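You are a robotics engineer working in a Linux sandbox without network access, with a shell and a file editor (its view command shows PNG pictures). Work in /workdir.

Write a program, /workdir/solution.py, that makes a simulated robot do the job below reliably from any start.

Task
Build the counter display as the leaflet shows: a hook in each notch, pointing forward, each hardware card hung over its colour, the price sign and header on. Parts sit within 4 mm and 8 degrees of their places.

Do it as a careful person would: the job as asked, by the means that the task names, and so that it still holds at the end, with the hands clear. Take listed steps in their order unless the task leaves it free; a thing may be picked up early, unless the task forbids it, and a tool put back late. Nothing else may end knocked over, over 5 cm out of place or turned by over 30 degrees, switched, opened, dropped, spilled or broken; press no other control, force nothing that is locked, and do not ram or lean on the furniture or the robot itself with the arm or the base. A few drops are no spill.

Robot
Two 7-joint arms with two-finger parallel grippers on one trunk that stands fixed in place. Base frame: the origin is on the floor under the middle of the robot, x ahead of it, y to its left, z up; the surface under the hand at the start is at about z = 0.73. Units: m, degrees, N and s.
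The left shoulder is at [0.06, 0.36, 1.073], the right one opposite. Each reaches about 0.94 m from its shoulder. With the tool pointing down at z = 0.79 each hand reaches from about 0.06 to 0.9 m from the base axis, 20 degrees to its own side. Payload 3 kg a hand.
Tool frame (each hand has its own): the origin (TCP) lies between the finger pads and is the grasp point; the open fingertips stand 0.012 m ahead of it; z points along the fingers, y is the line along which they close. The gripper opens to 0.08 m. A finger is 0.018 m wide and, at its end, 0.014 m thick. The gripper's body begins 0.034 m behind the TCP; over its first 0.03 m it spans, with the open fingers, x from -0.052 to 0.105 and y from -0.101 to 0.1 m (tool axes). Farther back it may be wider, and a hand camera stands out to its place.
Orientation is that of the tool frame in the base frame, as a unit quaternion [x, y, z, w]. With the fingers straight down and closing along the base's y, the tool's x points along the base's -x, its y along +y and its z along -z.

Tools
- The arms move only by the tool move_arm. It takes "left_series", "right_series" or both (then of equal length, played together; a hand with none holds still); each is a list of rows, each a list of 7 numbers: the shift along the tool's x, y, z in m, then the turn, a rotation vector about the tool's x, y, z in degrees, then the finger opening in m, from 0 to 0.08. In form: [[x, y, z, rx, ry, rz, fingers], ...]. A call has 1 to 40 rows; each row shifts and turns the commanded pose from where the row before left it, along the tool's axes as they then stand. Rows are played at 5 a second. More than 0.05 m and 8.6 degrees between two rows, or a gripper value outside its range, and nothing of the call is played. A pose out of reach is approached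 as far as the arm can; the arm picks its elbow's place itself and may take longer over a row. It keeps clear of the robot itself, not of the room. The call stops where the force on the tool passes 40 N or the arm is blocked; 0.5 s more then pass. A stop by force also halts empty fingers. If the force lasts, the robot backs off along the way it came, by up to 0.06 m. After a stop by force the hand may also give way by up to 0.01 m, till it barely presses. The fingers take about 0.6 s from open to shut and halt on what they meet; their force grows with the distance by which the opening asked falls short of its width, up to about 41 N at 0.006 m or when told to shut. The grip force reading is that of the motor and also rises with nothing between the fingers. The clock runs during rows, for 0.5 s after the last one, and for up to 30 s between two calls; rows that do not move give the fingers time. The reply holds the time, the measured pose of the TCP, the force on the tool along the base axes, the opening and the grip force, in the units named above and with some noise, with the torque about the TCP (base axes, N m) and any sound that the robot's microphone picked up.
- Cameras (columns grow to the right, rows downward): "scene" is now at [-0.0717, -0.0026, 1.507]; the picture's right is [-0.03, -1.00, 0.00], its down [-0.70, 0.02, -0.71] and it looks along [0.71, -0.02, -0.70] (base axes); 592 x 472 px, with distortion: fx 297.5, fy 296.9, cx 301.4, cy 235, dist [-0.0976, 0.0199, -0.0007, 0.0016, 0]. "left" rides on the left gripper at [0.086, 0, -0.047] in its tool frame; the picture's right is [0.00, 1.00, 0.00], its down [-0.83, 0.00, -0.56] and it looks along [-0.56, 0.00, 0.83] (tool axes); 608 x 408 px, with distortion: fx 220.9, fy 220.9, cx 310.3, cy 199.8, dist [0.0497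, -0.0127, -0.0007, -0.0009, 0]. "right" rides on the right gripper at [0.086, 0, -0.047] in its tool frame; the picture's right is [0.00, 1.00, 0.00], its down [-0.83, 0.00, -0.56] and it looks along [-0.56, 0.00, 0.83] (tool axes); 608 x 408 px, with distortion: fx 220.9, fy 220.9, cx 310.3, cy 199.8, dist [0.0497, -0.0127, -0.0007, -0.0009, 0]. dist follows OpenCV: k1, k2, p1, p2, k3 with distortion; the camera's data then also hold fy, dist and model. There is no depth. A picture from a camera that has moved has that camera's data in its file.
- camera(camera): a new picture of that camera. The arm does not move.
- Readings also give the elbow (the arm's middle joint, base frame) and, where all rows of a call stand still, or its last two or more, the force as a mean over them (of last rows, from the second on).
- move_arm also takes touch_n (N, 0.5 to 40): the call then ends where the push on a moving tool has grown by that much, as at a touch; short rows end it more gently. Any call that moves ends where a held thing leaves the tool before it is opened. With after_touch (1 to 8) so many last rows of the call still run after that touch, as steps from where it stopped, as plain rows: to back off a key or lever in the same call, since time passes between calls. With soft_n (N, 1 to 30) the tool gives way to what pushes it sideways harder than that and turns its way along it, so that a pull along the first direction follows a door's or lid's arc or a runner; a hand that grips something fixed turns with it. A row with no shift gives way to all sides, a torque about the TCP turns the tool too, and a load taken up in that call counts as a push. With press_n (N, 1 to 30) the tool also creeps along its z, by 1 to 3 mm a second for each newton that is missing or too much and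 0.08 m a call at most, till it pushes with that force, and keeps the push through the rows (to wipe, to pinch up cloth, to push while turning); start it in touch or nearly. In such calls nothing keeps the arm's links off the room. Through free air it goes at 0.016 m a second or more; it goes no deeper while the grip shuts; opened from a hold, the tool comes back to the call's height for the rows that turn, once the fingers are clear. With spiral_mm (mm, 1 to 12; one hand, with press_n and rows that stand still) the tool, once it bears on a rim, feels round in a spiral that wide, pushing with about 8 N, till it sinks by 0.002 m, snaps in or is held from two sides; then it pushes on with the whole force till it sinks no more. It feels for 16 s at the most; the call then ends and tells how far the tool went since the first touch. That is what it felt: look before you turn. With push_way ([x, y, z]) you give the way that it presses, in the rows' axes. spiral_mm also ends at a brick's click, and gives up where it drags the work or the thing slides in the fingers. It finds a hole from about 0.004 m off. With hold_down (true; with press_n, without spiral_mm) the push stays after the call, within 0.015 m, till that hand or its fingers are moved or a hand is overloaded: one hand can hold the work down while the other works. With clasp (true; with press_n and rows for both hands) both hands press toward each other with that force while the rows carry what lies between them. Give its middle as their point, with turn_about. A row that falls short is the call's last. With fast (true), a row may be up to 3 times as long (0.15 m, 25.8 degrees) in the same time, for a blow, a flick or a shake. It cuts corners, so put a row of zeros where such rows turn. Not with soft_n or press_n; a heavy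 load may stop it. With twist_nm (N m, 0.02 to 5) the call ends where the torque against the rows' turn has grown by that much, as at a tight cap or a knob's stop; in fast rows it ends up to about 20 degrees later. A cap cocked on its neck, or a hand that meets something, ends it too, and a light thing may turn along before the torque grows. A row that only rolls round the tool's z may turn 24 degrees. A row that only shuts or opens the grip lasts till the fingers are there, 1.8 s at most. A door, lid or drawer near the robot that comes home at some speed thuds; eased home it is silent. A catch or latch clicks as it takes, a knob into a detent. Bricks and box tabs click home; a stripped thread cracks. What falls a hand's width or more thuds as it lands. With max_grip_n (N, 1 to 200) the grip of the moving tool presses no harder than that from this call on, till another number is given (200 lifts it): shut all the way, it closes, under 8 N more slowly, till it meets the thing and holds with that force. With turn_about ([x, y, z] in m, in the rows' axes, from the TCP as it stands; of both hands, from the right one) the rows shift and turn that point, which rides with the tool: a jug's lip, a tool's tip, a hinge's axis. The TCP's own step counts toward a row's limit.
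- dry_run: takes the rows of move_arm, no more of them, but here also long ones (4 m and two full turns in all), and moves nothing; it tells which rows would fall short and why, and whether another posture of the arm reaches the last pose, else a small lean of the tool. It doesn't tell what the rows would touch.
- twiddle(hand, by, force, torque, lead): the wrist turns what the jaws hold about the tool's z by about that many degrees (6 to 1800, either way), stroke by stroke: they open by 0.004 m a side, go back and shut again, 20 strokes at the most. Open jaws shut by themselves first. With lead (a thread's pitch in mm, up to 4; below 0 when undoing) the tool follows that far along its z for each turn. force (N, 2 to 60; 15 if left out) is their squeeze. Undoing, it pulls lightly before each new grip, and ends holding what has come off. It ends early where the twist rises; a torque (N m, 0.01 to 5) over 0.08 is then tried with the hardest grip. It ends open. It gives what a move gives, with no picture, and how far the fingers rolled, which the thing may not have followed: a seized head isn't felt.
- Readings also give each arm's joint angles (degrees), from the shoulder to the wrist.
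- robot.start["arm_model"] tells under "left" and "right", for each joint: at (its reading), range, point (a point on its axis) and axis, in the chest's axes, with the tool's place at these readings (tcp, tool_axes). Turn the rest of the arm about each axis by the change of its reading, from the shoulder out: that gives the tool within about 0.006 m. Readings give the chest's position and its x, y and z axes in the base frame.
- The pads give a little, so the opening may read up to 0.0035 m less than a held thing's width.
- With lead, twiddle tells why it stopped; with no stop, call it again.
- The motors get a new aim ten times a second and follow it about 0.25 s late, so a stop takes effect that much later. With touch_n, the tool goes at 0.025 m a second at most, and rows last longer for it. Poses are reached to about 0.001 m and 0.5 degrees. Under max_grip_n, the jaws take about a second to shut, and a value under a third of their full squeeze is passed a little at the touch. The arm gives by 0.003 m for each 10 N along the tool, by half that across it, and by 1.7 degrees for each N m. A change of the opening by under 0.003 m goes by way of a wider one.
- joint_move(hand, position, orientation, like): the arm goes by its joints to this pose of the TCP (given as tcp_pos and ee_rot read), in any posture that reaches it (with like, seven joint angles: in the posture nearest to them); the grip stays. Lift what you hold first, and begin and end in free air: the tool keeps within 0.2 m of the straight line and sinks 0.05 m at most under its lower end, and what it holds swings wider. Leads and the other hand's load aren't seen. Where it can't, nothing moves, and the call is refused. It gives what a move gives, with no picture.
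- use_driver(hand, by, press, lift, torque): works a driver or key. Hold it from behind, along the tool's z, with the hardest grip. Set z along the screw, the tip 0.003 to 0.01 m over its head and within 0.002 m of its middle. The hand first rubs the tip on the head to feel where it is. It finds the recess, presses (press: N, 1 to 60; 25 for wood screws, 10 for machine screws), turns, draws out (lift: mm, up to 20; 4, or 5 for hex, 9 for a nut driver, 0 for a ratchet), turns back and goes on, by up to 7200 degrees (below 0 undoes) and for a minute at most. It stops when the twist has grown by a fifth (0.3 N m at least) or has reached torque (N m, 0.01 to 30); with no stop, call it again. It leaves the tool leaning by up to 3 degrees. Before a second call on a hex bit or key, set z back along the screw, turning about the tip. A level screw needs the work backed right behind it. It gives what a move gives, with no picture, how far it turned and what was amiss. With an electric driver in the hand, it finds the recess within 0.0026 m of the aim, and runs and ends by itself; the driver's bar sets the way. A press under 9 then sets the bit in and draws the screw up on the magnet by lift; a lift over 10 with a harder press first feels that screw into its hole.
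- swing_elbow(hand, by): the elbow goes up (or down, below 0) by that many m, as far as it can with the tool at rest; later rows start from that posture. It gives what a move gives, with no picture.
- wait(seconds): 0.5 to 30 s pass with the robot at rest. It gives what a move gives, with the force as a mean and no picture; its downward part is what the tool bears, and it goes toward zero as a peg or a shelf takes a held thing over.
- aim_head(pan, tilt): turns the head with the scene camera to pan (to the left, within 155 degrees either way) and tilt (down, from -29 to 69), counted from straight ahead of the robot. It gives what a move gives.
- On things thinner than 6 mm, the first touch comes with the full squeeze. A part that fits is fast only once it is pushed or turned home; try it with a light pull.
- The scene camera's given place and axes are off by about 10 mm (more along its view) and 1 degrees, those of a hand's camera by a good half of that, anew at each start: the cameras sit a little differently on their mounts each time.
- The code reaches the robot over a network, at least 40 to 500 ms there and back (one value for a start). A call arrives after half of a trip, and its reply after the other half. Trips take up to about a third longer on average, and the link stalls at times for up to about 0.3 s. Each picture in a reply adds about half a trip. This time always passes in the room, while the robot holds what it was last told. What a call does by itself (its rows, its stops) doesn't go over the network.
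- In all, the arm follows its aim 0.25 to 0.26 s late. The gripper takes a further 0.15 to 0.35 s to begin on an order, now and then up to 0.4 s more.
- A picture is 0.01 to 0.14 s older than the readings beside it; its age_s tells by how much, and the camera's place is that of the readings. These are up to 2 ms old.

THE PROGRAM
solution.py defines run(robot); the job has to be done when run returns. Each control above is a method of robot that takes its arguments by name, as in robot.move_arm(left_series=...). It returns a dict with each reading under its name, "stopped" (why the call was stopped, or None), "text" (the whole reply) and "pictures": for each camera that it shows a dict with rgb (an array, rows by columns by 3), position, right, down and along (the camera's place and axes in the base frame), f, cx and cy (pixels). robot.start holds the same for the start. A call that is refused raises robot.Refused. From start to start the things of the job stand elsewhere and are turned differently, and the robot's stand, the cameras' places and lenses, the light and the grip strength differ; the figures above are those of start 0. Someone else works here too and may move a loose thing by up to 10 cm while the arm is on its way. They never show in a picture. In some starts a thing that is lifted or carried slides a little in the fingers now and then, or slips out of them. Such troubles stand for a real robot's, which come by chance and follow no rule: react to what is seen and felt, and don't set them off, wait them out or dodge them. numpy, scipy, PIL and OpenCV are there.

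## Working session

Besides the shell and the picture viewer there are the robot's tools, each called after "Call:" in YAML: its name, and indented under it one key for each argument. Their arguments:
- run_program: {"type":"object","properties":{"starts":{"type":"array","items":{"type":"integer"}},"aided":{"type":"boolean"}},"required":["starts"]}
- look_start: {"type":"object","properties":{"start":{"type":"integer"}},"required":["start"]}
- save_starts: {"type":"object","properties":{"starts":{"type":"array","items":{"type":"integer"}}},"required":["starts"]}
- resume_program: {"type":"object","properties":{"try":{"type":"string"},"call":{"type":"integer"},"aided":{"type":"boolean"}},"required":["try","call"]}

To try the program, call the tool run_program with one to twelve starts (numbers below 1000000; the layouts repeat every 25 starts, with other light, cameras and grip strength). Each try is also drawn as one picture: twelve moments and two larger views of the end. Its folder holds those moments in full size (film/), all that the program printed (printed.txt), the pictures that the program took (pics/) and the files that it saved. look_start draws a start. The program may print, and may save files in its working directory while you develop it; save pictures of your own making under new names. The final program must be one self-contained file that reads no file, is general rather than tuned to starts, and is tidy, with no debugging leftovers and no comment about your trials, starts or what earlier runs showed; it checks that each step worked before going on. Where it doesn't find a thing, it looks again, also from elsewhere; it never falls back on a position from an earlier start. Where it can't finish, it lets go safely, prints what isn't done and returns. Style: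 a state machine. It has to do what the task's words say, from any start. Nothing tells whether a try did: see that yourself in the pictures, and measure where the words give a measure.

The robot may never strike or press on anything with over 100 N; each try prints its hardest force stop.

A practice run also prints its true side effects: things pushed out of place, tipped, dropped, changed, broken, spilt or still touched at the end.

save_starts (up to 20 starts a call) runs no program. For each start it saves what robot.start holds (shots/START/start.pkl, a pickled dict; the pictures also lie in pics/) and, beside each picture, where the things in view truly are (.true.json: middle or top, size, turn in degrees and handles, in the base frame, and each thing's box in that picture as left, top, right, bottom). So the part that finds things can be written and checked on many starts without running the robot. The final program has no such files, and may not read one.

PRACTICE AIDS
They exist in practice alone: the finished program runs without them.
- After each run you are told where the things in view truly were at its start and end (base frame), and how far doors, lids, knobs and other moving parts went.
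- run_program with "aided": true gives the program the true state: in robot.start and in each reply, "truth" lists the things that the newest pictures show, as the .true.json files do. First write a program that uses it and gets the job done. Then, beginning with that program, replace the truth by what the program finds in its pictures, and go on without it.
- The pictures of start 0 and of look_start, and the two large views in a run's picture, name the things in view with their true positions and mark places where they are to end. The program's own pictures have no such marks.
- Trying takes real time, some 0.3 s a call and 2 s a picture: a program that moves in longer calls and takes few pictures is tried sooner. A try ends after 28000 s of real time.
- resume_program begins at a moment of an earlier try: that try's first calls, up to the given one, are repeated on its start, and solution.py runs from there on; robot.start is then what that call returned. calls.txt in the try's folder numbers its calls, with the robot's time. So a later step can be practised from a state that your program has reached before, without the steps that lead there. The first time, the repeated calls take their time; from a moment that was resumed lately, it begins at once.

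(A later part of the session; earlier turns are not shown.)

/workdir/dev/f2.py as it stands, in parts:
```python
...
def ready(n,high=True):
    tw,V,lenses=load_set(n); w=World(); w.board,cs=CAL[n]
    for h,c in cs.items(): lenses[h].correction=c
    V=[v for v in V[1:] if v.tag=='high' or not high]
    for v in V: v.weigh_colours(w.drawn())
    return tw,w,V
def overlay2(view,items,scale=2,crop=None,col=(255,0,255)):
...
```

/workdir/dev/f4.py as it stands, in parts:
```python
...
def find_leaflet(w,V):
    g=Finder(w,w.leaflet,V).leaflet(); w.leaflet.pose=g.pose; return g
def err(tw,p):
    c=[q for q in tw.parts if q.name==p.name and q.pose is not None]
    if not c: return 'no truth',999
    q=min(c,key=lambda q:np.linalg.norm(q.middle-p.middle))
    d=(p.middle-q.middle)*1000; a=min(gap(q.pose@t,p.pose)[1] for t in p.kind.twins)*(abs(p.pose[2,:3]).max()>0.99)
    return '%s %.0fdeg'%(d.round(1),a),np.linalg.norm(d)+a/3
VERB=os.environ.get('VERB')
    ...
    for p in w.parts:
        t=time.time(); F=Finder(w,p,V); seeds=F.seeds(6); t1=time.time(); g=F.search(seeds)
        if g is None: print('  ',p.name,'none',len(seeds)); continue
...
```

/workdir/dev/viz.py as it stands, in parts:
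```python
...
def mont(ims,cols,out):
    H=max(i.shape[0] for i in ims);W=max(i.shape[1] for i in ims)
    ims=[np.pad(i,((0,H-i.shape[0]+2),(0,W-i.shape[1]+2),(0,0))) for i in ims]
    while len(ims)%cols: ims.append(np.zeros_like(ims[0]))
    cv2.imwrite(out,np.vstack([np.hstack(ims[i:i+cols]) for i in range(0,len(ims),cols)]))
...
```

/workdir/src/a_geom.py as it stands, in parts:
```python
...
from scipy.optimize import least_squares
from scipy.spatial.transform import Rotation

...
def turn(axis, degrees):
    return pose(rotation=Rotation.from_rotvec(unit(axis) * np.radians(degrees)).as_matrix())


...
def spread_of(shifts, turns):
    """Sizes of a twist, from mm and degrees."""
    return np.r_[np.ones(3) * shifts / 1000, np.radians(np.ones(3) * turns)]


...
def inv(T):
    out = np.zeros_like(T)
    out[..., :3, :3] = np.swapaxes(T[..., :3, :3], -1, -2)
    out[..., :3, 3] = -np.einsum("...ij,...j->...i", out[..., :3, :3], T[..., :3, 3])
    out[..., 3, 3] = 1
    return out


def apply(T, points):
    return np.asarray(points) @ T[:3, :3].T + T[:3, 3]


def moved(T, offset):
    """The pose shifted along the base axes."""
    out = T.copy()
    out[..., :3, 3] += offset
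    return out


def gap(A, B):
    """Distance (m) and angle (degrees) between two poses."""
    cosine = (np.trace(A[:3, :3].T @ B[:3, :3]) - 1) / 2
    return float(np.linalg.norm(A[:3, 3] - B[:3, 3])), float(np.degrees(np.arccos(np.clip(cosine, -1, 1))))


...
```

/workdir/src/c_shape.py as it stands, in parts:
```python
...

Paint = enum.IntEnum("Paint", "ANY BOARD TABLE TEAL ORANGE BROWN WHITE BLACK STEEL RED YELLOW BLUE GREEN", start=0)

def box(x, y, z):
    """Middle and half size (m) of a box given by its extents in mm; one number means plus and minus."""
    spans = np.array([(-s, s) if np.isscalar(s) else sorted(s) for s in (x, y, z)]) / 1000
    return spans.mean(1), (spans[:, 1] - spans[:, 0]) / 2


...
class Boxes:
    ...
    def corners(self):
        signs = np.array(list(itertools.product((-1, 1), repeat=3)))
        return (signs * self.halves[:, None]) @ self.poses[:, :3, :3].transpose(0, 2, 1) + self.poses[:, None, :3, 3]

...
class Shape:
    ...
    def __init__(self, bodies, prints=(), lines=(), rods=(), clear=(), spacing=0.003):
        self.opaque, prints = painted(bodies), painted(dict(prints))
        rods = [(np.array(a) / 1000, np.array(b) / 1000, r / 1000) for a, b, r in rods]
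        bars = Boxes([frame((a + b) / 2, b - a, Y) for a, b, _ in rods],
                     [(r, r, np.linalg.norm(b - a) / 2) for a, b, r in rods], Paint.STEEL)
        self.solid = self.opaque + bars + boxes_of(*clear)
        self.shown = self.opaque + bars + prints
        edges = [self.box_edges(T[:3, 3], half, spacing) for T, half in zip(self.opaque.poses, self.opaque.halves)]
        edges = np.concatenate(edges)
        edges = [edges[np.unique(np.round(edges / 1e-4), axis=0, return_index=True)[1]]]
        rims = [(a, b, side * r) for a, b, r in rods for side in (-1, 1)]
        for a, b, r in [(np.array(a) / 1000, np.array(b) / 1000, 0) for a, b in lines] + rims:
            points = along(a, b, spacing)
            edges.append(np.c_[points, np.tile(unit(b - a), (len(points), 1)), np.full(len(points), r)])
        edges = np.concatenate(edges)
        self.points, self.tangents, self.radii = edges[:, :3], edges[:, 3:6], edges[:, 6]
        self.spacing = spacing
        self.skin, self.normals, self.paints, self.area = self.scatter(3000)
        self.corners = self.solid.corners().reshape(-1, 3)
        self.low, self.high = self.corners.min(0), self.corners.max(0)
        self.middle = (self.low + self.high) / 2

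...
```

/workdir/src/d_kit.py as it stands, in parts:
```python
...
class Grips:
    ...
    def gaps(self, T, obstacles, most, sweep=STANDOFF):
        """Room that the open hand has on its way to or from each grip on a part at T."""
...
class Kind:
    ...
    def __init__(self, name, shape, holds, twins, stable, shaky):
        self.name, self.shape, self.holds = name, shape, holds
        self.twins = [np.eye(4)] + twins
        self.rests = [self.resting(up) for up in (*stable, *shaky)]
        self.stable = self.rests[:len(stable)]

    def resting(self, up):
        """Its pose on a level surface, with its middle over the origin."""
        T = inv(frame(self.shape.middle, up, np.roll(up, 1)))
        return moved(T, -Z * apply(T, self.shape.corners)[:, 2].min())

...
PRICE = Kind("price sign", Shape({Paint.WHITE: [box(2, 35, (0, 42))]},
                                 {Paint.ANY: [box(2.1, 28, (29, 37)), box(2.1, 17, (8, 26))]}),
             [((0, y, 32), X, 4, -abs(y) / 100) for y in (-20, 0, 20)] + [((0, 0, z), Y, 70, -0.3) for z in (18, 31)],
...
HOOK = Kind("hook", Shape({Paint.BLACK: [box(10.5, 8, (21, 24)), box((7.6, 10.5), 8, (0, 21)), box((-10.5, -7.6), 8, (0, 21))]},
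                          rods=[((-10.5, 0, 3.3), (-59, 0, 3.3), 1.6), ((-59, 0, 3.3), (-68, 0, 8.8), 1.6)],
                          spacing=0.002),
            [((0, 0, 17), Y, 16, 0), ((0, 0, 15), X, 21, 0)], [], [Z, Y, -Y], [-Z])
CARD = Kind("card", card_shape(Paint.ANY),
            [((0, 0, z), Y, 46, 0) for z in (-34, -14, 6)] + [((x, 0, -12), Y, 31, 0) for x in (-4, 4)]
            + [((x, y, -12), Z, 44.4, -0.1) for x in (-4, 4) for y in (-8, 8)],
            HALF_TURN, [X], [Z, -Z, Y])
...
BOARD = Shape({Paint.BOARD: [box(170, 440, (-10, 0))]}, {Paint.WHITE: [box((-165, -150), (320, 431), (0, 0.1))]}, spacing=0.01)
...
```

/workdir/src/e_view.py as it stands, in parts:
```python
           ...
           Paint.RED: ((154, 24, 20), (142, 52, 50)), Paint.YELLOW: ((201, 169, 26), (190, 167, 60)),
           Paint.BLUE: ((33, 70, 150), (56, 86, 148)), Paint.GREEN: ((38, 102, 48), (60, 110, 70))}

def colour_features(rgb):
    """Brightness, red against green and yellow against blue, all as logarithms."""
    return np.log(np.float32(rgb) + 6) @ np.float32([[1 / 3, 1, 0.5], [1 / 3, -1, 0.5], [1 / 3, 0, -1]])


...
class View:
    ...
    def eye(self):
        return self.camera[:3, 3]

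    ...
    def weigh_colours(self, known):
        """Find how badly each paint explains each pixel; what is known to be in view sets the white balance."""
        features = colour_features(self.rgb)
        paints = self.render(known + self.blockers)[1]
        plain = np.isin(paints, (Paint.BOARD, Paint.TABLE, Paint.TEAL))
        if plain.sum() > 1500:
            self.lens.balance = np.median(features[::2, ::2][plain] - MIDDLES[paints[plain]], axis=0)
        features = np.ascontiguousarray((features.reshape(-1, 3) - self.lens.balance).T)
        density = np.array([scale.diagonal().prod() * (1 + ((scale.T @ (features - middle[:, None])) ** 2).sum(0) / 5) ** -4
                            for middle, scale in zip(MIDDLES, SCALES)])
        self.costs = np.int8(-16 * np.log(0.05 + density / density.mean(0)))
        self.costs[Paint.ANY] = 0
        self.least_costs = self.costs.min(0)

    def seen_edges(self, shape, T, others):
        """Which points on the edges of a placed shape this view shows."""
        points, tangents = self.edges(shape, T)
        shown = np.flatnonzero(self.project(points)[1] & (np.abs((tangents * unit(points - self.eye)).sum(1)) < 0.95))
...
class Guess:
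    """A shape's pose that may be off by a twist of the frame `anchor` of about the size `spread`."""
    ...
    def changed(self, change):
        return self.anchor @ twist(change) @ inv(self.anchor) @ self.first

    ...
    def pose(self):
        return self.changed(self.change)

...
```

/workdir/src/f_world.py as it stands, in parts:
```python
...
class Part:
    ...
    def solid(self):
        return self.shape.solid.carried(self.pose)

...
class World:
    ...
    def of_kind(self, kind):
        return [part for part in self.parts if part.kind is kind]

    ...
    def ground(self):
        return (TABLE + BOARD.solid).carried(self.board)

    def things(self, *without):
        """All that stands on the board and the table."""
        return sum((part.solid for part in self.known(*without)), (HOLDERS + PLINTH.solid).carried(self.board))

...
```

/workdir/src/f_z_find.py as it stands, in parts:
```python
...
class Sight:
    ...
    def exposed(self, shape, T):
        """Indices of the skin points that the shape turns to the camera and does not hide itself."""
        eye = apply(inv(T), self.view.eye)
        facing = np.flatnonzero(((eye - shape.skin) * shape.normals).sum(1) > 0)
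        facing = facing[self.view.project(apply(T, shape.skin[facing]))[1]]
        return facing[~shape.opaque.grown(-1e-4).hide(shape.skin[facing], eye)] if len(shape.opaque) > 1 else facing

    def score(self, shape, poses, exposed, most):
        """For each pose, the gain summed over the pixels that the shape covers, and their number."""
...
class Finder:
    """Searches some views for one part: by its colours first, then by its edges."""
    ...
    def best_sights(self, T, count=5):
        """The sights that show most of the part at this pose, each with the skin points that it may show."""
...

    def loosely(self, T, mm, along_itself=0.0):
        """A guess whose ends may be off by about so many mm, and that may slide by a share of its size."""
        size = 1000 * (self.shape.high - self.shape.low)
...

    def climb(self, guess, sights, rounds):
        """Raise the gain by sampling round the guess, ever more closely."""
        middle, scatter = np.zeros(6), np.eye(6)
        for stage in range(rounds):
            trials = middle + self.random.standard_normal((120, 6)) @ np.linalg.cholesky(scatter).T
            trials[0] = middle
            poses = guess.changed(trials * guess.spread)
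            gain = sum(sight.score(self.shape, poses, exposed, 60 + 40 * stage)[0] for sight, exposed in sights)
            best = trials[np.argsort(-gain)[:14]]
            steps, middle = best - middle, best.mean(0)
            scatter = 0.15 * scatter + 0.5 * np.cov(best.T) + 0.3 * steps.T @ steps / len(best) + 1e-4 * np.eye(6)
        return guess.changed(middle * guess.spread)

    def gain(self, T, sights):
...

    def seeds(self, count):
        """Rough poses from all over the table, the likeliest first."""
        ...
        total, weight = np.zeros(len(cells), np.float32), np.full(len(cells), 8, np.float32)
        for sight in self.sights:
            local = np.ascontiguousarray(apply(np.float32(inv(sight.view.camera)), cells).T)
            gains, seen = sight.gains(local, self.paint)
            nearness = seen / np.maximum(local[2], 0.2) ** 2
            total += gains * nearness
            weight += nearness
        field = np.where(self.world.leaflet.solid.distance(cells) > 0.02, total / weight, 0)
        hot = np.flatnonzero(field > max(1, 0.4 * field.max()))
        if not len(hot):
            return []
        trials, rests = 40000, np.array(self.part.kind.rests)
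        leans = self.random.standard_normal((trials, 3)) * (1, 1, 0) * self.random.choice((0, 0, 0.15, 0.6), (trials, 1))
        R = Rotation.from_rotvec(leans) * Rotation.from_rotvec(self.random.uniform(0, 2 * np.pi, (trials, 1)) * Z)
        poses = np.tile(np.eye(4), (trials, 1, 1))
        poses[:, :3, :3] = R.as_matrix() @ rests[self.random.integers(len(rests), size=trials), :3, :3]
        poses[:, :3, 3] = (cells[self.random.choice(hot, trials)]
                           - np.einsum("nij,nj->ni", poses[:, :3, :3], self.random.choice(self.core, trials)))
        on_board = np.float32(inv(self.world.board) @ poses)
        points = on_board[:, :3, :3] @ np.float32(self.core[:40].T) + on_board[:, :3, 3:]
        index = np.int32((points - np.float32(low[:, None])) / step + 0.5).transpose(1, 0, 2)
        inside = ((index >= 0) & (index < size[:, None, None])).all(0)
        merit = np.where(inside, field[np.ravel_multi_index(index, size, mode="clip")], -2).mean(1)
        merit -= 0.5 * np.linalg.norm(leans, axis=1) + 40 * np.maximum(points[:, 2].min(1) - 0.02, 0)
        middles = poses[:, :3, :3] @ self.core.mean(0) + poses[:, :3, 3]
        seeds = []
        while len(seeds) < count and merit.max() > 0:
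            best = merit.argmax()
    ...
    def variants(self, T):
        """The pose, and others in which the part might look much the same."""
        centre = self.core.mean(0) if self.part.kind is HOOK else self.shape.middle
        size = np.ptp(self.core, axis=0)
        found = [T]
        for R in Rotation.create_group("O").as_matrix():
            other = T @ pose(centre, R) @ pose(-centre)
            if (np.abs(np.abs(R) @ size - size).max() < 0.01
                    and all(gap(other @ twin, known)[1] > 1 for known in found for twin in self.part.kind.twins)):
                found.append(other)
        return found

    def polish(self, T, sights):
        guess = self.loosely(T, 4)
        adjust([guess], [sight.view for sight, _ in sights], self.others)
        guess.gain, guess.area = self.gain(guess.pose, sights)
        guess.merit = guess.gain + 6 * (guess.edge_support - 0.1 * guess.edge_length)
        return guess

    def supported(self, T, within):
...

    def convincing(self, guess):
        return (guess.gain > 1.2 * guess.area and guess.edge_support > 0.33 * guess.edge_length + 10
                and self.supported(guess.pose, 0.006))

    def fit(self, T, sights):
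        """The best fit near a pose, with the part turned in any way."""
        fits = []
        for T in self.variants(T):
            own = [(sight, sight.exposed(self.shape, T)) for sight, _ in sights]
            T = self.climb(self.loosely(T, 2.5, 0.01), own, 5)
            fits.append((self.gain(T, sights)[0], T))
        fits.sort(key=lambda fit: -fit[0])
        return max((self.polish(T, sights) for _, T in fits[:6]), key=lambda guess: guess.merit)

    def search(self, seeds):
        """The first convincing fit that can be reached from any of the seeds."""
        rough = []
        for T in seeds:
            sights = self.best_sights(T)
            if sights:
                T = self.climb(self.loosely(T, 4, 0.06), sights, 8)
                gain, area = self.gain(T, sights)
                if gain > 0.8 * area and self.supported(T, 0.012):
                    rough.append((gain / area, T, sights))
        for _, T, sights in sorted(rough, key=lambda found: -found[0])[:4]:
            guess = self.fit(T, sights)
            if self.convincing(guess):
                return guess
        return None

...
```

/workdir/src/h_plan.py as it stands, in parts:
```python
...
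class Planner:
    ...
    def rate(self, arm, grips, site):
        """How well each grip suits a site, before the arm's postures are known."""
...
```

```bash
cd /workdir && export OMP_NUM_THREADS=1 && python - <<'EOF'
import re
s=open('src/f_z_find.py').read()
def rep(a,b,cnt=1):
    global s
    assert a in s,a
    s=s.replace(a,b) if cnt==0 else s.replace(a,b,cnt)
rep('''            gain = sum(sight.score(self.shape, poses, exposed, 60 + 40 * stage)[0] for sight, exposed in sights)
''','''            gain, area = np.sum([sight.score(self.shape, poses, exposed, 60 + 40 * stage) for sight, exposed in sights], axis=0)
            gain -= 500 * area[0] * np.maximum(self.world.sunk(self.shape, poses) - 0.001, 0)
''')
rep('''        on_board = np.float32(inv(self.world.board) @ poses)
''','''        poses[:, 2, 3] += np.maximum(self.world.sunk(self.shape, poses), 0)
        on_board = np.float32(inv(self.world.board) @ poses)
''')
rep("hot = np.flatnonzero(field > max(1, 0.4 * field.max()))","hot = np.flatnonzero(field > max(0.8, 0.3 * field.max()))")
rep("centre = self.core.mean(0) if self.part.kind is HOOK else self.shape.middle\n        size = np.ptp(self.core, axis=0)","centre, size = self.core.mean(0), np.ptp(self.core, axis=0)")
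rep("guess.gain + 6 * (guess.edge_support - 0.1 * guess.edge_length)","guess.gain + 12 * (guess.edge_support - 0.15 * guess.edge_length)")
rep("guess.gain > 1.2 * guess.area and guess.edge_support > 0.33 * guess.edge_length + 10","guess.gain > 0.3 * guess.area and guess.edge_support > 0.4 * guess.edge_length + 10")
rep("if gain > 0.8 * area and","if gain > 0.3 * area and")
rep('''        fits.sort(key=lambda fit: -fit[0])
        return max((self.polish(T, sights) for _, T in fits[:6]), key=lambda guess: guess.merit)
''','''        fits.sort(key=lambda fit: -fit[0])
        best = max((self.polish(T, sights) for _, T in fits[:4]), key=lambda guess: guess.merit)
        rivals = sorted(self.variants(best.pose)[1:], key=lambda T: -self.gain(T, sights)[0])[:3]
        return self.levelled(max([best] + [self.polish(T, sights) for T in rivals], key=lambda guess: guess.merit), sights)

    def levelled(self, guess, sights):
        """The fit with the part set straight on the ground, unless the edges speak against that."""
        T = guess.pose
        up = max((rest[2, :3] for twin in self.part.kind.twins for rest in self.part.kind.rests @ twin), key=T[2, :3].dot)
        middle = apply(T, self.core.mean(0))
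        T = pose(middle, Rotation.align_vectors([Z], [T[:3, :3] @ up])[0].as_matrix()) @ pose(-middle) @ T
        depth = self.world.sunk(self.shape, T[None])[0]
        if gap(T, guess.pose)[1] > 12 or abs(depth) > 0.006:
            return guess
        level = self.polish(Guess(self.shape, moved(T, Z * depth), spread_of((3, 3, 0.4), (0.1, 0.1, 5)), pose(middle)), sights)
        return level if level.edge_support > 0.95 * guess.edge_support else guess
''')
rep('''    def polish(self, T, sights):
        guess = self.loosely(T, 4)
''','''    def polish(self, guess, sights):
''')
rep("self.polish(T, sights)","self.polish(self.loosely(T, 4), sights)",0)
open('src/f_z_find.py','w').write(s)
s=open('src/f_world.py').read()
rep('''    def things(self''','''    def sunk(self, shape, poses):
        """How deep the shape reaches into the board or the table at each pose."""
        on_board = np.float32(inv(self.board) @ poses)
        x, y, z = (on_board[:, :3, :3] @ np.float32(shape.corners.T) + on_board[:, :3, 3:]).transpose(1, 0, 2)
        inside = np.minimum(BOARD.high[0] - np.abs(x), BOARD.high[1] - np.abs(y))
        return np.maximum(np.minimum(inside, -z), BOARD.low[2] - z).max(1)

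    def things(self''')
rep("np.minimum(inside, -z)","np.where(inside > 0, np.minimum(inside, -z), -1)")
open('src/f_world.py','w').write(s)
s=open('src/c_shape.py').read()
rep("self.corners = self.solid.corners().reshape(-1, 3)","corners = self.solid.corners().reshape(-1, 3)\n        self.corners = corners[ConvexHull(corners).vertices]")
open('src/c_shape.py','w').write(s)
s=open('src/a_geom.py').read()
rep("from scipy.spatial.transform","from scipy.spatial import ConvexHull\nfrom scipy.spatial.transform")
open('src/a_geom.py','w').write(s)
s=open('src/e_view.py').read()
rep("Paint.BLUE: ((33, 70, 150), (56, 86, 148)), Paint.GREEN: ((38, 102, 48), (60, 110, 70))}","Paint.BLUE: ((33, 70, 150), (56, 86, 148)), Paint.GREEN: ((38, 102, 48), (60, 110, 70)),\n           Paint.DIGITS: ((105, 40, 32), (150, 112, 98))}")
open('src/e_view.py','w').write(s)
s=open('src/c_shape.py').read()
rep("BLUE GREEN","BLUE GREEN DIGITS")
open('src/c_shape.py','w').write(s)
s=open('src/d_kit.py').read()
rep("{Paint.ANY: [box(2.1, 28, (29, 37)), box(2.1, 17, (8, 26))]}","{Paint.STEEL: [box(2.1, 28, (29, 37))], Paint.DIGITS: [box(2.1, 17, (8, 26))]}")
rep("self.rests = [self.resting(up) for up in (*stable, *shaky)]","self.rests = np.array([self.resting(up) for up in (*stable, *shaky)])")
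open('src/d_kit.py','w').write(s)
EOF
sed -i 's/F.seeds(6)/F.seeds(8)/' dev/f4.py
(python dev/f4.py 25 26 27 28 29 30 31 > /tmp/a.txt &  python dev/f4.py 33 35 36 38 41 44 46 48 > /tmp/b.txt; wait); cat /tmp/a.txt /tmp/b.txt
```

```text
25 leaflet 0.80
   price sign   gain/area 2.54 area  4743 edge 0.75 doubt 0.66 up [ 0.04  0.01 -1.  ] [ 1.1 -1.3  0.9] 178deg 0.5+0.3s <<<
   hook none 8
26 leaflet 0.78
   price sign   gain/area 2.49 area  4999 edge 0.67 doubt 0.71 up [-0.01  0.   -1.  ] [-1.  -0.6  0.4] 179deg 0.5+0.4s <<<
   hook none 7
27 leaflet 0.80
   crossbar     gain/area 2.72 area 18544 edge 0.70 doubt 0.44 up [-0.    0.02 -1.  ] [ 1.  -0.3 -6. ] 179deg 0.9+1.5s <<<
   price sign   gain/area 2.62 area  5149 edge 0.63 doubt 0.70 up [ 0.05  0.01 -1.  ] [ 0.9 -0.9  3.8] 177deg 0.4+0.3s <<<
   green card   gain/area 3.62 area 12578 edge 0.59 doubt 0.58 up [1.   0.01 0.09] [ 0.1 -0.7  2.2] 5deg 0.5+0.3s <<<
28 leaflet 0.82
   price sign   gain/area 2.63 area  4551 edge 0.71 doubt 0.68 up [ 0.03  0.01 -1.  ] [ 0.9 -1.7  0.3] 178deg 0.4+0.3s <<<
   hook none 8
   hook none 8
29 leaflet 0.69
   price sign   gain/area 2.14 area  5080 edge 0.69 doubt 0.65 up [-0.04  0.   -1.  ] [-0.4  0.9  2.6] 178deg 0.4+0.3s <<<
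30 leaflet 0.75
   crossbar     gain/area 3.05 area 19908 edge 0.73 doubt 0.42 up [ 0.01 -0.   -1.  ] [-0.3 -0.1 -2.8] 180deg 0.9+1.6s <<<
   price sign   gain/area 2.58 area  5210 edge 0.75 doubt 0.65 up [ 0.05 -0.   -1.  ] [-0.  -1.   0.4] 177deg 0.5+0.4s <<<
   green card none 3
   hook none 8
   hook none 8
31 leaflet 0.72
   price sign   gain/area 2.59 area  4820 edge 0.68 doubt 0.67 up [-0.05  0.   -1.  ] [-1.1 -0.7  3.6] 177deg 0.5+0.4s <<<
   blue card    gain/area 4.27 area  9899 edge 0.67 doubt 0.57 up [ 1.   -0.01  0.08] [-1.2 -0.4  2.4] 5deg 0.5+0.4s <<<
33 leaflet 0.77
   price sign   gain/area 2.46 area  5020 edge 0.71 doubt 0.63 up [-0.05 -0.   -1.  ] [0.7 0.6 1.9] 177deg 0.5+0.3s <<<
35 leaflet 0.78
   crossbar     gain/area 3.76 area 15520 edge 0.53 doubt 0.45 up [ 0.31 -0.01  0.95] [0.6 0.3 4.2] 0deg 0.9+1.2s <<<
   price sign none 8
   red card     gain/area 3.29 area 11981 edge 0.78 doubt 0.45 up [1. 0. 0.] [-2.  -0.1  2.1] 180deg 0.6+0.4s <<<
36 leaflet 0.84
   crossbar     gain/area 3.26 area 18943 edge 0.79 doubt 0.43 up [-0.02  0.   -1.  ] [-0.9  0.1 -1.9] 179deg 0.7+1.4s <<<
   price sign   gain/area 2.78 area  4601 edge 0.72 doubt 0.69 up [-0.05  0.   -1.  ] [-0.8  0.   1.7] 177deg 0.4+0.3s <<<
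   hook none 8
38 leaflet 0.78
   crossbar     gain/area 3.99 area 18103 edge 0.77 doubt 0.45 up [-0.01  0.   -1.  ] [-0.3  0.1 -2.6] 179deg 0.7+1.2s <<<
   price sign   gain/area 2.33 area  5161 edge 0.67 doubt 0.72 up [-0.    0.01 -1.  ] [-0.1  0.9  2.9] 180deg 0.4+0.3s <<<
   hook         gain/area 1.85 area  2390 edge 0.53 doubt 0.54 up [-0.  1. -0.] [-0.6 -0.4  1.4] 74deg 0.5+2.4s <<<
41 leaflet 0.79
   price sign   gain/area 2.86 area  5286 edge 0.64 doubt 0.68 up [-0.05 -0.   -1.  ] [ 0.8 -1.6  1.7] 177deg 0.5+0.3s <<<
   hook none 7
44 leaflet 0.81
   crossbar none 8
   price sign none 8
46 leaflet 0.70
   crossbar     gain/area 3.09 area 18956 edge 0.77 doubt 0.43 up [-0.    0.02 -1.  ] [ 1.2 -0.3 -5.9] 179deg 0.8+1.3s <<<
   price sign   gain/area 2.47 area  4480 edge 0.77 doubt 0.74 up [ 0. -0. -1.] [ 1.8 -0.5 -0.1] 180deg 0.5+0.3s <<<
48 leaflet 0.76
   price sign   gain/area 2.50 area  4957 edge 0.66 doubt 0.67 up [-0.04 -0.   -1.  ] [0.5 0.1 1.3] 177deg 0.4+0.3s <<<
```

```bash
cd /workdir && export OMP_NUM_THREADS=1 && python - <<'EOF'
s=open('src/f_z_find.py').read()
a="guess.gain + 12 * (guess.edge_support - 0.15 * guess.edge_length)"
assert a in s
s=s.replace(a,a+" + 0.3 * guess.area * guess.pose[2, 2]")
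open('src/f_z_find.py','w').write(s)
EOF
cat > dev/f7.py <<'EOF'
from f4 import *
ims=[]
for n in map(int,sys.argv[1:]):
    tw,w,V=ready(n); find_leaflet(w,V)
    for p in w.parts:
        F=Finder(w,p,V); g=F.search(F.seeds(8))
        if g: p.pose=g.pose
    for q in tw.parts:
        if q.pose is None: continue
        c=[p for p in w.parts if p.name==q.name and p.pose is not None and np.linalg.norm(p.middle-q.middle)<0.015]
        if c and err(tw,c[0])[1]<30: continue
        p=c[0] if c else [p for p in w.parts if p.name==q.name and p.pose is None][0]
        F=Finder(w,p,V); seeds=F.seeds(8); loc=lambda T:(apply(inv(w.board)@T,F.core.mean(0))*1000).round().astype(int)
        near=min(seeds,key=lambda T:np.linalg.norm(loc(T)-loc(q.pose))); s=F.best_sights(near)
        T=F.climb(F.loosely(near,4,0.06),s,8); g=F.fit(T,s); ga=F.gain(T,s)
        print(n,q.name,'true',loc(q.pose),'seed',loc(near),'climb',loc(T),'%.2f'%(ga[0]/ga[1]),F.supported(T,0.012),'fit',loc(g.pose),g.pose[2,:3].round(2),'g/a %.2f edge %.2f gap %.1f'%(g.gain/g.area,g.edge_support/g.edge_length,1000*p.shape.solid.gaps(g.pose[None],F.obstacles,0.05)[0]))
        row=[overlay2(x.view,[(p.shape,g.pose)],4 if p.kind in(HOOK,CARD,PRICE) else 1,(300,220)) for x,_ in s[:5]]
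        ims+=row+[row[0]*0]*(5-len(row))
mont(ims,5,'/workdir/v/a.png')
EOF
python dev/f7.py 25 26 28 30 35
```

```text
25 hook true [ 82 419  14] seed [ 84 418  14] climb [ 81 419  18] 1.40 True fit [ 82 416  13] [0.99 0.06 0.09] g/a 3.04 edge 0.28 gap -37.0
26 hook true [-40 510   4] seed [-36 510   4] climb [-38 509   7] 1.35 True fit [-39 511   4] [-0.84 -0.53  0.04] g/a 1.68 edge 0.28 gap 1.1
28 hook true [-32 514   4] seed [-30 516   4] climb [-31 512   9] 0.92 True fit [-31 513   6] [ 0.99 -0.04  0.17] g/a 1.75 edge 0.42 gap -44.6
28 hook true [132 512   4] seed [135 513   4] climb [134 511   8] 0.48 True fit [129 510   4] [ 0.96  0.24 -0.12] g/a 1.78 edge 0.44 gap -42.6
28 hook true [-191  224   -2] seed [-206  175   -2] climb [-211  177    2] -0.70 True fit [-207  173   -2] [-0.  1. -0.] g/a 0.62 edge 0.66 gap 0.2
30 crossbar true [-60   3  18] seed [-59  17  10] climb [-58   1  22] 3.29 True fit [-60   3  19] [0.01 0.   1.  ] g/a 3.06 edge 0.72 gap 0.6
30 green card true [ 185 -340    3] seed [ 187 -340    6] climb [ 184 -338    5] 1.62 True fit [ 183 -340    5] [ 0.92  0.39 -0.01] g/a 1.63 edge 0.40 gap 1.5
30 hook true [-170  224   -2] seed [-198  211    0] climb [-201  210    0] -0.36 True fit [-202  208   -1] [-0.  1. -0.] g/a 1.07 edge 0.62 gap 0.3
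30 hook true [178 338  22] seed [173 322  27] climb [172 332  14] 2.59 True fit [175 335  10] [0.95 0.01 0.32] g/a 3.38 edge 0.36 gap -40.4
35 price sign true [ -99 -299   18] seed [-101 -300   19] climb [-101 -300   21] 2.59 True fit [-100 -301   19] [-0. -0.  1.] g/a 2.59 edge 0.73 gap 0.1
35 red card true [ -78 -379    6] seed [ -79 -380    7] climb [ -79 -376    9] 3.26 True fit [ -79 -377    8] [1. 0. 0.] g/a 3.29 edge 0.78 gap 0.7
```

View /workdir/v/a.png

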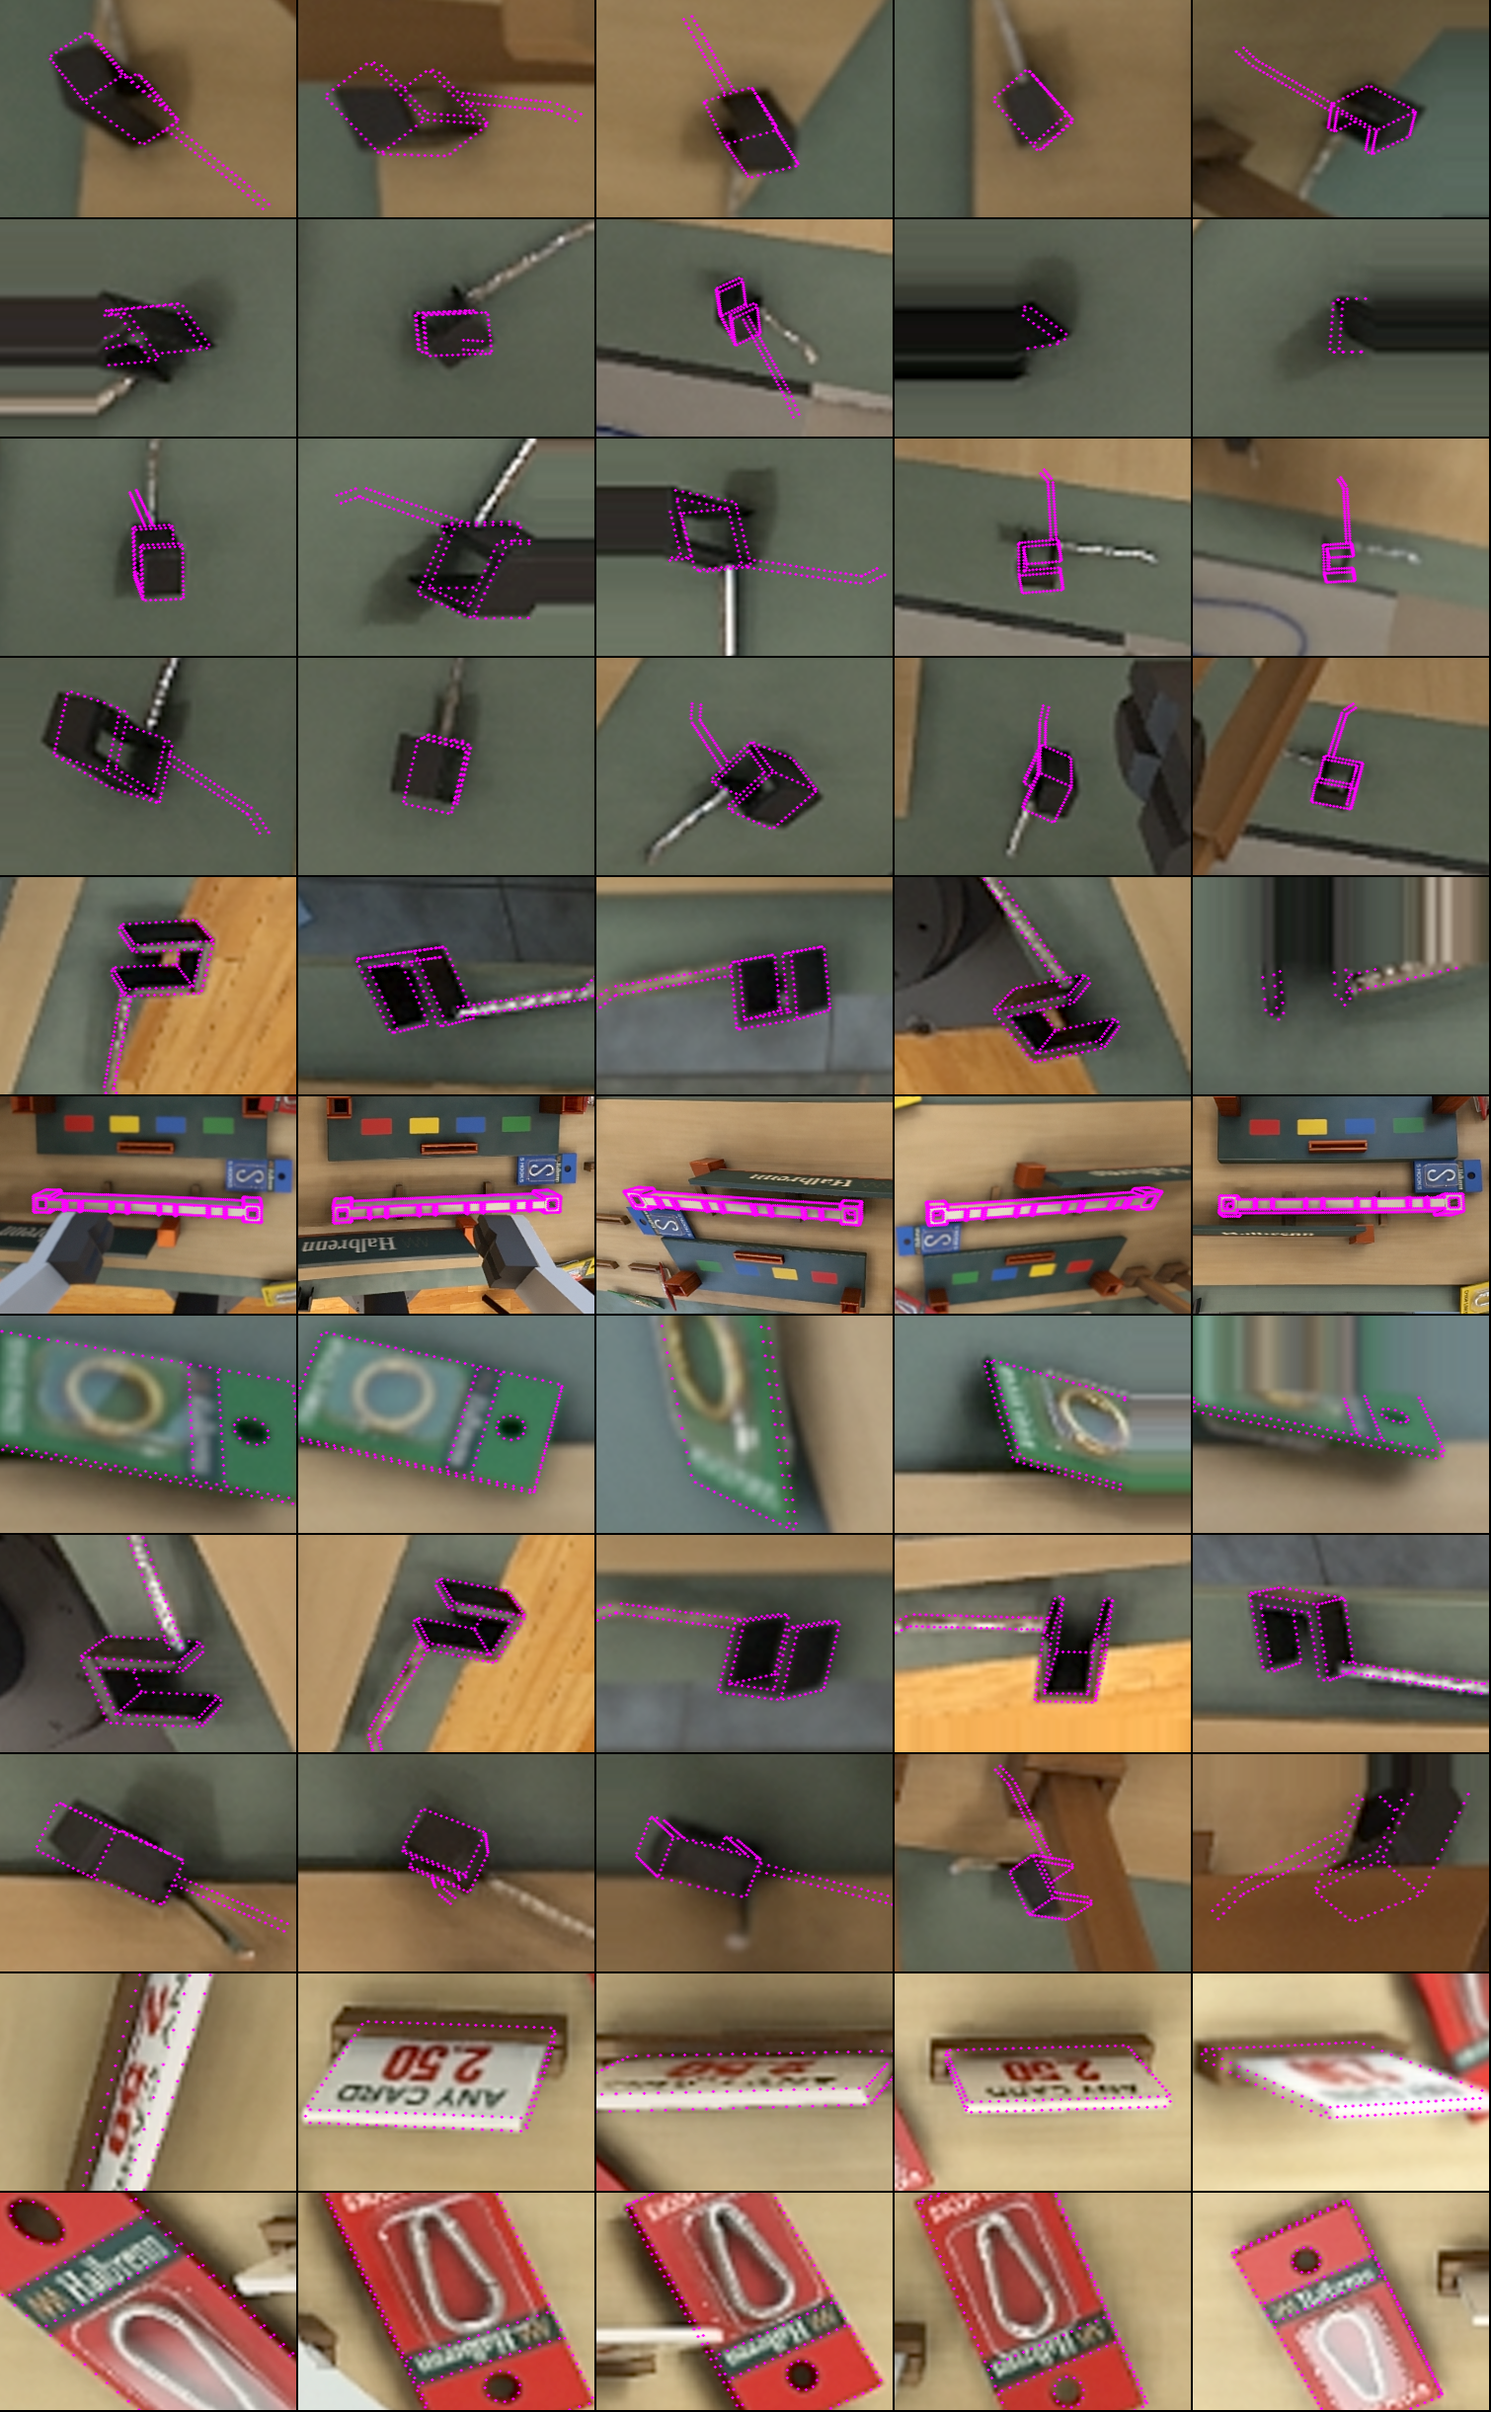

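```bash
cd /workdir && export OMP_NUM_THREADS=1 && python - <<'EOF'
def rep(a,b,cnt=1):
    global s
    assert a in s,a
    s=s.replace(a,b) if cnt==0 else s.replace(a,b,cnt)
s=open('src/e_view.py').read()
rep('''        self.least_costs = self.costs.min(0)
''','''        self.least_costs = self.costs.min(0)
        streak = np.linalg.norm(colour_features(self.rgb) - colour_features(cv2.medianBlur(self.rgb, 11)), axis=2)
        streak = cv2.GaussianBlur(np.minimum(streak / 0.25, 1), (0, 0), 0.8).ravel()
        self.costs[Paint.STEEL] = np.minimum(self.costs[Paint.STEEL], self.least_costs + 30 - 90 * streak)
''')
open('src/e_view.py','w').write(s)
s=open('src/d_kit.py').read()
rep("Paint.STEEL: [box(2.1, 28","Paint.ANY: [box(2.1, 28")
open('src/d_kit.py','w').write(s)
s=open('src/f_z_find.py').read()
i=s.index('    def fit(self'); j=s.index('    def levelled')
s=s[:i]+'''    def spun(self, T, sights):
        """The best of all the ways in which a hook may lie with its saddle at the same spot."""
        turns = np.array([turn(Z, degrees) for degrees in range(0, 360, 4)])
        pitches = np.array([turn(axis, degrees) for axis, degrees in ((Y, 0), (Y, 12), (Y, -12), (Y, 26), (X, 25), (X, -25))])
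        R = (turns[:, None, None] @ pitches[:, None] @ HOOK.rests).reshape(-1, 4, 4)[:, :3, :3]
        centre = self.core.mean(0)
        poses = np.tile(np.eye(4), (len(R), 1, 1))
        poses[:, :3, :3], poses[:, :3, 3] = R, apply(T, centre) - R @ centre
        poses[:, 2, 3] += np.clip(self.world.sunk(self.shape, poses), -0.003, 0.003)
        gain = self.rate(poses, [(sight, np.arange(len(self.shape.skin))) for sight, _ in sights], 400)
        found = []
        for T in poses[np.argsort(-gain)[:200]]:
            if len(found) < 10 and all(gap(T, other)[1] > 20 for other in found):
                found.append(T)
        return found

    def fit(self, T, sights):
        """The best fit near a pose, with the part turned in any way."""
        fits = []
        for T in [T] + (self.spun(T, sights) if self.part.kind is HOOK else self.variants(T)):
            own = [(sight, sight.exposed(self.shape, T)) for sight, _ in sights]
            T = self.climb(self.loosely(T, 2, 0.01), own, 5)
            fits.append((self.rate(T[None], own, 2000)[0], T))
        fits.sort(key=lambda fit: -fit[0])
        best = max((self.polish(self.loosely(T, 4), sights) for _, T in fits[:5]), key=lambda guess: guess.merit)
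        rivals = sorted((T for T in self.variants(best.pose) if self.supported(T, 0.008)),
                        key=lambda T: -self.gain(T, sights)[0])[:3]
        best = max([best] + [self.polish(self.loosely(T, 4), sights) for T in rivals], key=lambda guess: guess.merit)
        return self.levelled(best, sights)

'''+s[j:]
rep('''                found.append(other)
        return found
''','''                found.append(other)
        return found[1:]
''')
rep('"""The pose, and others in which the part might look much the same."""','"""Other poses in which the part might look much the same."""')
rep('''            gain, area = np.sum([sight.score(self.shape, poses, exposed, 60 + 40 * stage) for sight, exposed in sights], axis=0)
            gain -= 500 * area[0] * np.maximum(self.world.sunk(self.shape, poses) - 0.001, 0)
            best = trials[np.argsort(-gain)[:14]]
''','''            best = trials[np.argsort(-self.rate(poses, sights, 60 + 40 * stage))[:14]]
''')
rep('''    def climb(self''','''    def rate(self, poses, sights, most):
        """The gain at each pose, less a toll for sinking into the ground."""
        gain, area = np.sum([sight.score(self.shape, poses, exposed, most) for sight, exposed in sights], axis=0)
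        return gain - 500 * area.mean() * np.maximum(self.world.sunk(self.shape, poses) - 0.001, 0)

    def climb(self''')
rep(" + 0.3 * guess.area * guess.pose[2, 2]","\n        guess.merit += guess.area * (0.3 * guess.pose[2, 2] - 300 * max(self.world.sunk(self.shape, guess.pose[None])[0] - 0.003, 0))")
rep("if gain > 0.3 * area and self.supported(T, 0.012)","if gain > -area and self.supported(T, 0.012)")
rep("guess.edge_support > 0.4 * guess.edge_length + 10","guess.edge_support > 0.36 * guess.edge_length + 10")
open('src/f_z_find.py','w').write(s)
s=open('dev/f4.py').read()
rep("    return '%s %.0fdeg'","    if p.kind is CARD: a=min(a,180-a)\n    if p.kind is HOOK and abs(q.pose[2,1])>0.9: a=0; d=d*0.2\n    return '%s %.0fdeg'")
open('dev/f4.py','w').write(s)
EOF
(python dev/f4.py 25 26 27 28 29 30 31 > /tmp/a.txt &  python dev/f4.py 33 35 36 38 41 44 46 48 > /tmp/b.txt; wait); cat /tmp/a.txt /tmp/b.txt
```

```text
25 leaflet 0.80
26 leaflet 0.78
27 leaflet 0.80
   crossbar     gain/area 2.88 area 18737 edge 0.47 doubt 0.48 up [-0.02 -0.03  1.  ] [-0.7 -5.9  4.4] 2deg 0.6+1.0s <<<
   green card   gain/area 3.62 area 12580 edge 0.59 doubt 0.58 up [1.   0.01 0.09] [ 0.1 -0.7  2.2] 5deg 0.4+0.3s <<<
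28 leaflet 0.82
29 leaflet 0.69
30 leaflet 0.75
   hook         gain/area 2.66 area  2159 edge 0.39 doubt 1.33 up [-0.08 -0.27  0.96] [ 24.7 -41.    4.5] 0deg 0.6+0.9s <<<
31 leaflet 0.72
   crossbar     gain/area 3.74 area 17049 edge 0.48 doubt 0.45 up [ 0.32 -0.    0.95] [ 1.7 -1.2  3.4] 0deg 1.1+1.3s <<<
   blue card    gain/area 4.27 area  9898 edge 0.67 doubt 0.57 up [ 1.   -0.01  0.08] [-1.2 -0.4  2.4] 5deg 0.5+0.3s <<<
33 leaflet 0.77
35 leaflet 0.78
   crossbar     gain/area 3.78 area 15504 edge 0.54 doubt 0.45 up [ 0.31 -0.01  0.95] [0.6 0.4 4.1] 0deg 0.7+1.0s <<<
   price sign   gain/area 2.37 area  4889 edge 0.72 doubt 0.63 up [ 0.05 -0.01  1.  ] [-2.5  0.3  2. ] 3deg 0.4+0.3s <<<
   hook         gain/area 3.06 area  2954 edge 0.42 doubt 0.79 up [ 0.09 -0.99  0.14] [ 131.1 -561.5   40.3] 0deg 0.4+1.1s <<<
36 leaflet 0.84
   crossbar     gain/area 3.21 area 18441 edge 0.61 doubt 0.45 up [-0.02  0.    1.  ] [-1.5 -1.4  3.7] 1deg 0.7+1.0s <<<
38 leaflet 0.78
   hook none 8
41 leaflet 0.79
44 leaflet 0.81
   crossbar     gain/area 2.21 area 16270 edge 0.38 doubt 0.47 up [0.38 0.01 0.92] [7.9 0.7 5.8] 0deg 0.6+1.0s <<<
46 leaflet 0.70
   crossbar     gain/area 3.09 area 18957 edge 0.77 doubt 0.43 up [-0.    0.02 -1.  ] [ 1.2 -0.3 -5.9] 179deg 0.8+1.4s <<<
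   hook none 8
   hook none 8
48 leaflet 0.76
   crossbar     gain/area 2.37 area 16081 edge 0.51 doubt 0.51 up [-0.23 -0.02  0.97] [ 0.6 -0.4  4.6] 0deg 0.9+1.7s <<<
```

```bash
cd /workdir && export OMP_NUM_THREADS=1 && python - <<'EOF'
def rep(a,b,cnt=1):
    global s
    assert a in s,a
    s=s.replace(a,b) if cnt==0 else s.replace(a,b,cnt)
s=open('src/f_z_find.py').read()
i=s.index('        return self.levelled(best, sights)'); j=s.index('    def search')
s=s[:i]+'''        for hop in range(8):
            start = self.loosely(self.straightened(best.pose) if hop % 2 == 0 else best.pose, 2, 0.006)
            start = start.changed(start.spread * self.random.standard_normal(6) * ((1, 1, 1, 0, 0, 0) if hop % 2 == 0 else 1))
            best = max(best, self.polish(self.loosely(start, 4), sights), key=lambda guess: guess.merit)
        return self.levelled(best, sights)

    def straightened(self, T):
        """The pose turned about its middle till the part lies level."""
        up = max((rest[2, :3] for twin in self.part.kind.twins for rest in self.part.kind.rests @ twin), key=T[2, :3].dot)
        middle = apply(T, self.core.mean(0))
        return pose(middle, Rotation.align_vectors([Z], [T[:3, :3] @ up])[0].as_matrix()) @ pose(-middle) @ T

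    def levelled(self, guess, sights):
        """The fit with the part set straight on the ground, unless the edges speak against that."""
        T = self.straightened(guess.pose)
        depth = self.world.sunk(self.shape, T[None])[0]
        if gap(T, guess.pose)[1] > 12 or abs(depth) > 0.005:
            return guess
        level = Guess(self.shape, moved(T, Z * depth), spread_of((3, 3, 0.4), (0.1, 0.1, 5)))
        return level if self.polish(level, sights).edge_support > 0.95 * guess.edge_support else guess

'''+s[j:]
open('src/f_z_find.py','w').write(s)
s=open('dev/f7.py').read()
rep("        if c and err(tw,c[0])[1]<30: continue\n","        if c and err(tw,c[0])[1]<6: continue\n        if not c and q.kind is HOOK and abs(q.pose[2,1])>.9 and [p for p in w.of_kind(HOOK) if p.pose is not None and np.linalg.norm(p.middle-q.middle)<0.03]: continue\n        if not c and all(p.pose is not None for p in w.parts if p.name==q.name):\n            p=max((p for p in w.parts if p.name==q.name),key=lambda p:err(tw,p)[1]); F=Finder(w,p,V); print(n,'false',(inv(w.board)@p.pose)[:3,3]); ims+=([overlay2(x.view,[(p.shape,p.pose)],4,(300,220)) for x,_ in F.best_sights(p.pose)]*5)[:5]; p.pose=None\n")
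open('dev/f7.py','w').write(s)
EOF
(python dev/f4.py 25 26 27 28 29 30 31 > /tmp/a.txt &  python dev/f4.py 33 35 36 38 41 44 46 48 > /tmp/b.txt; wait); cat /tmp/a.txt /tmp/b.txt | grep -B1 -v leaflet | grep -v '^--'
```

```text
28 leaflet 0.82
   price sign   gain/area 2.42 area  4644 edge 0.65 doubt 0.65 up [-0.06 -0.    1.  ] [ 0.5 -1.2  5.1] 3deg 0.5+0.5s <<<
   hook none 8
   hook none 8
30 leaflet 0.75
   hook         gain/area 2.74 area  1958 edge 0.46 doubt 1.32 up [-0.03  0.28  0.96] [ 24.8 -27.9   4.2] 0deg 0.5+1.2s <<<
31 leaflet 0.72
   blue card    gain/area 4.27 area  9898 edge 0.67 doubt 0.57 up [ 1.   -0.01  0.08] [-1.2 -0.4  2.4] 5deg 0.5+0.6s <<<
35 leaflet 0.78
   price sign   gain/area 2.37 area  4889 edge 0.72 doubt 0.63 up [ 0.05 -0.01  1.  ] [-2.5  0.3  2. ] 3deg 0.4+0.4s <<<
   hook         gain/area 3.76 area  2812 edge 0.37 doubt 0.88 up [-0.06 -0.21  0.98] [ 140.3 -526.4   37.2] 0deg 0.4+1.5s <<<
38 leaflet 0.78
   hook none 8
44 leaflet 0.81
   crossbar     gain/area 2.16 area 16102 edge 0.41 doubt 0.46 up [0.39 0.03 0.92] [8.  0.7 4.1] 0deg 1.0+2.3s <<<
   price sign   gain/area 1.88 area  4875 edge 0.62 doubt 0.66 up [ 0.05 -0.01  1.  ] [ 0.1 -0.1  7.7] 3deg 0.5+0.5s <<<
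46 leaflet 0.70
   crossbar     gain/area 3.10 area 18958 edge 0.77 doubt 0.43 up [-0.    0.02 -1.  ] [ 1.2 -0.3 -5.8] 179deg 0.8+2.1s <<<
   hook none 8
   hook none 8
```

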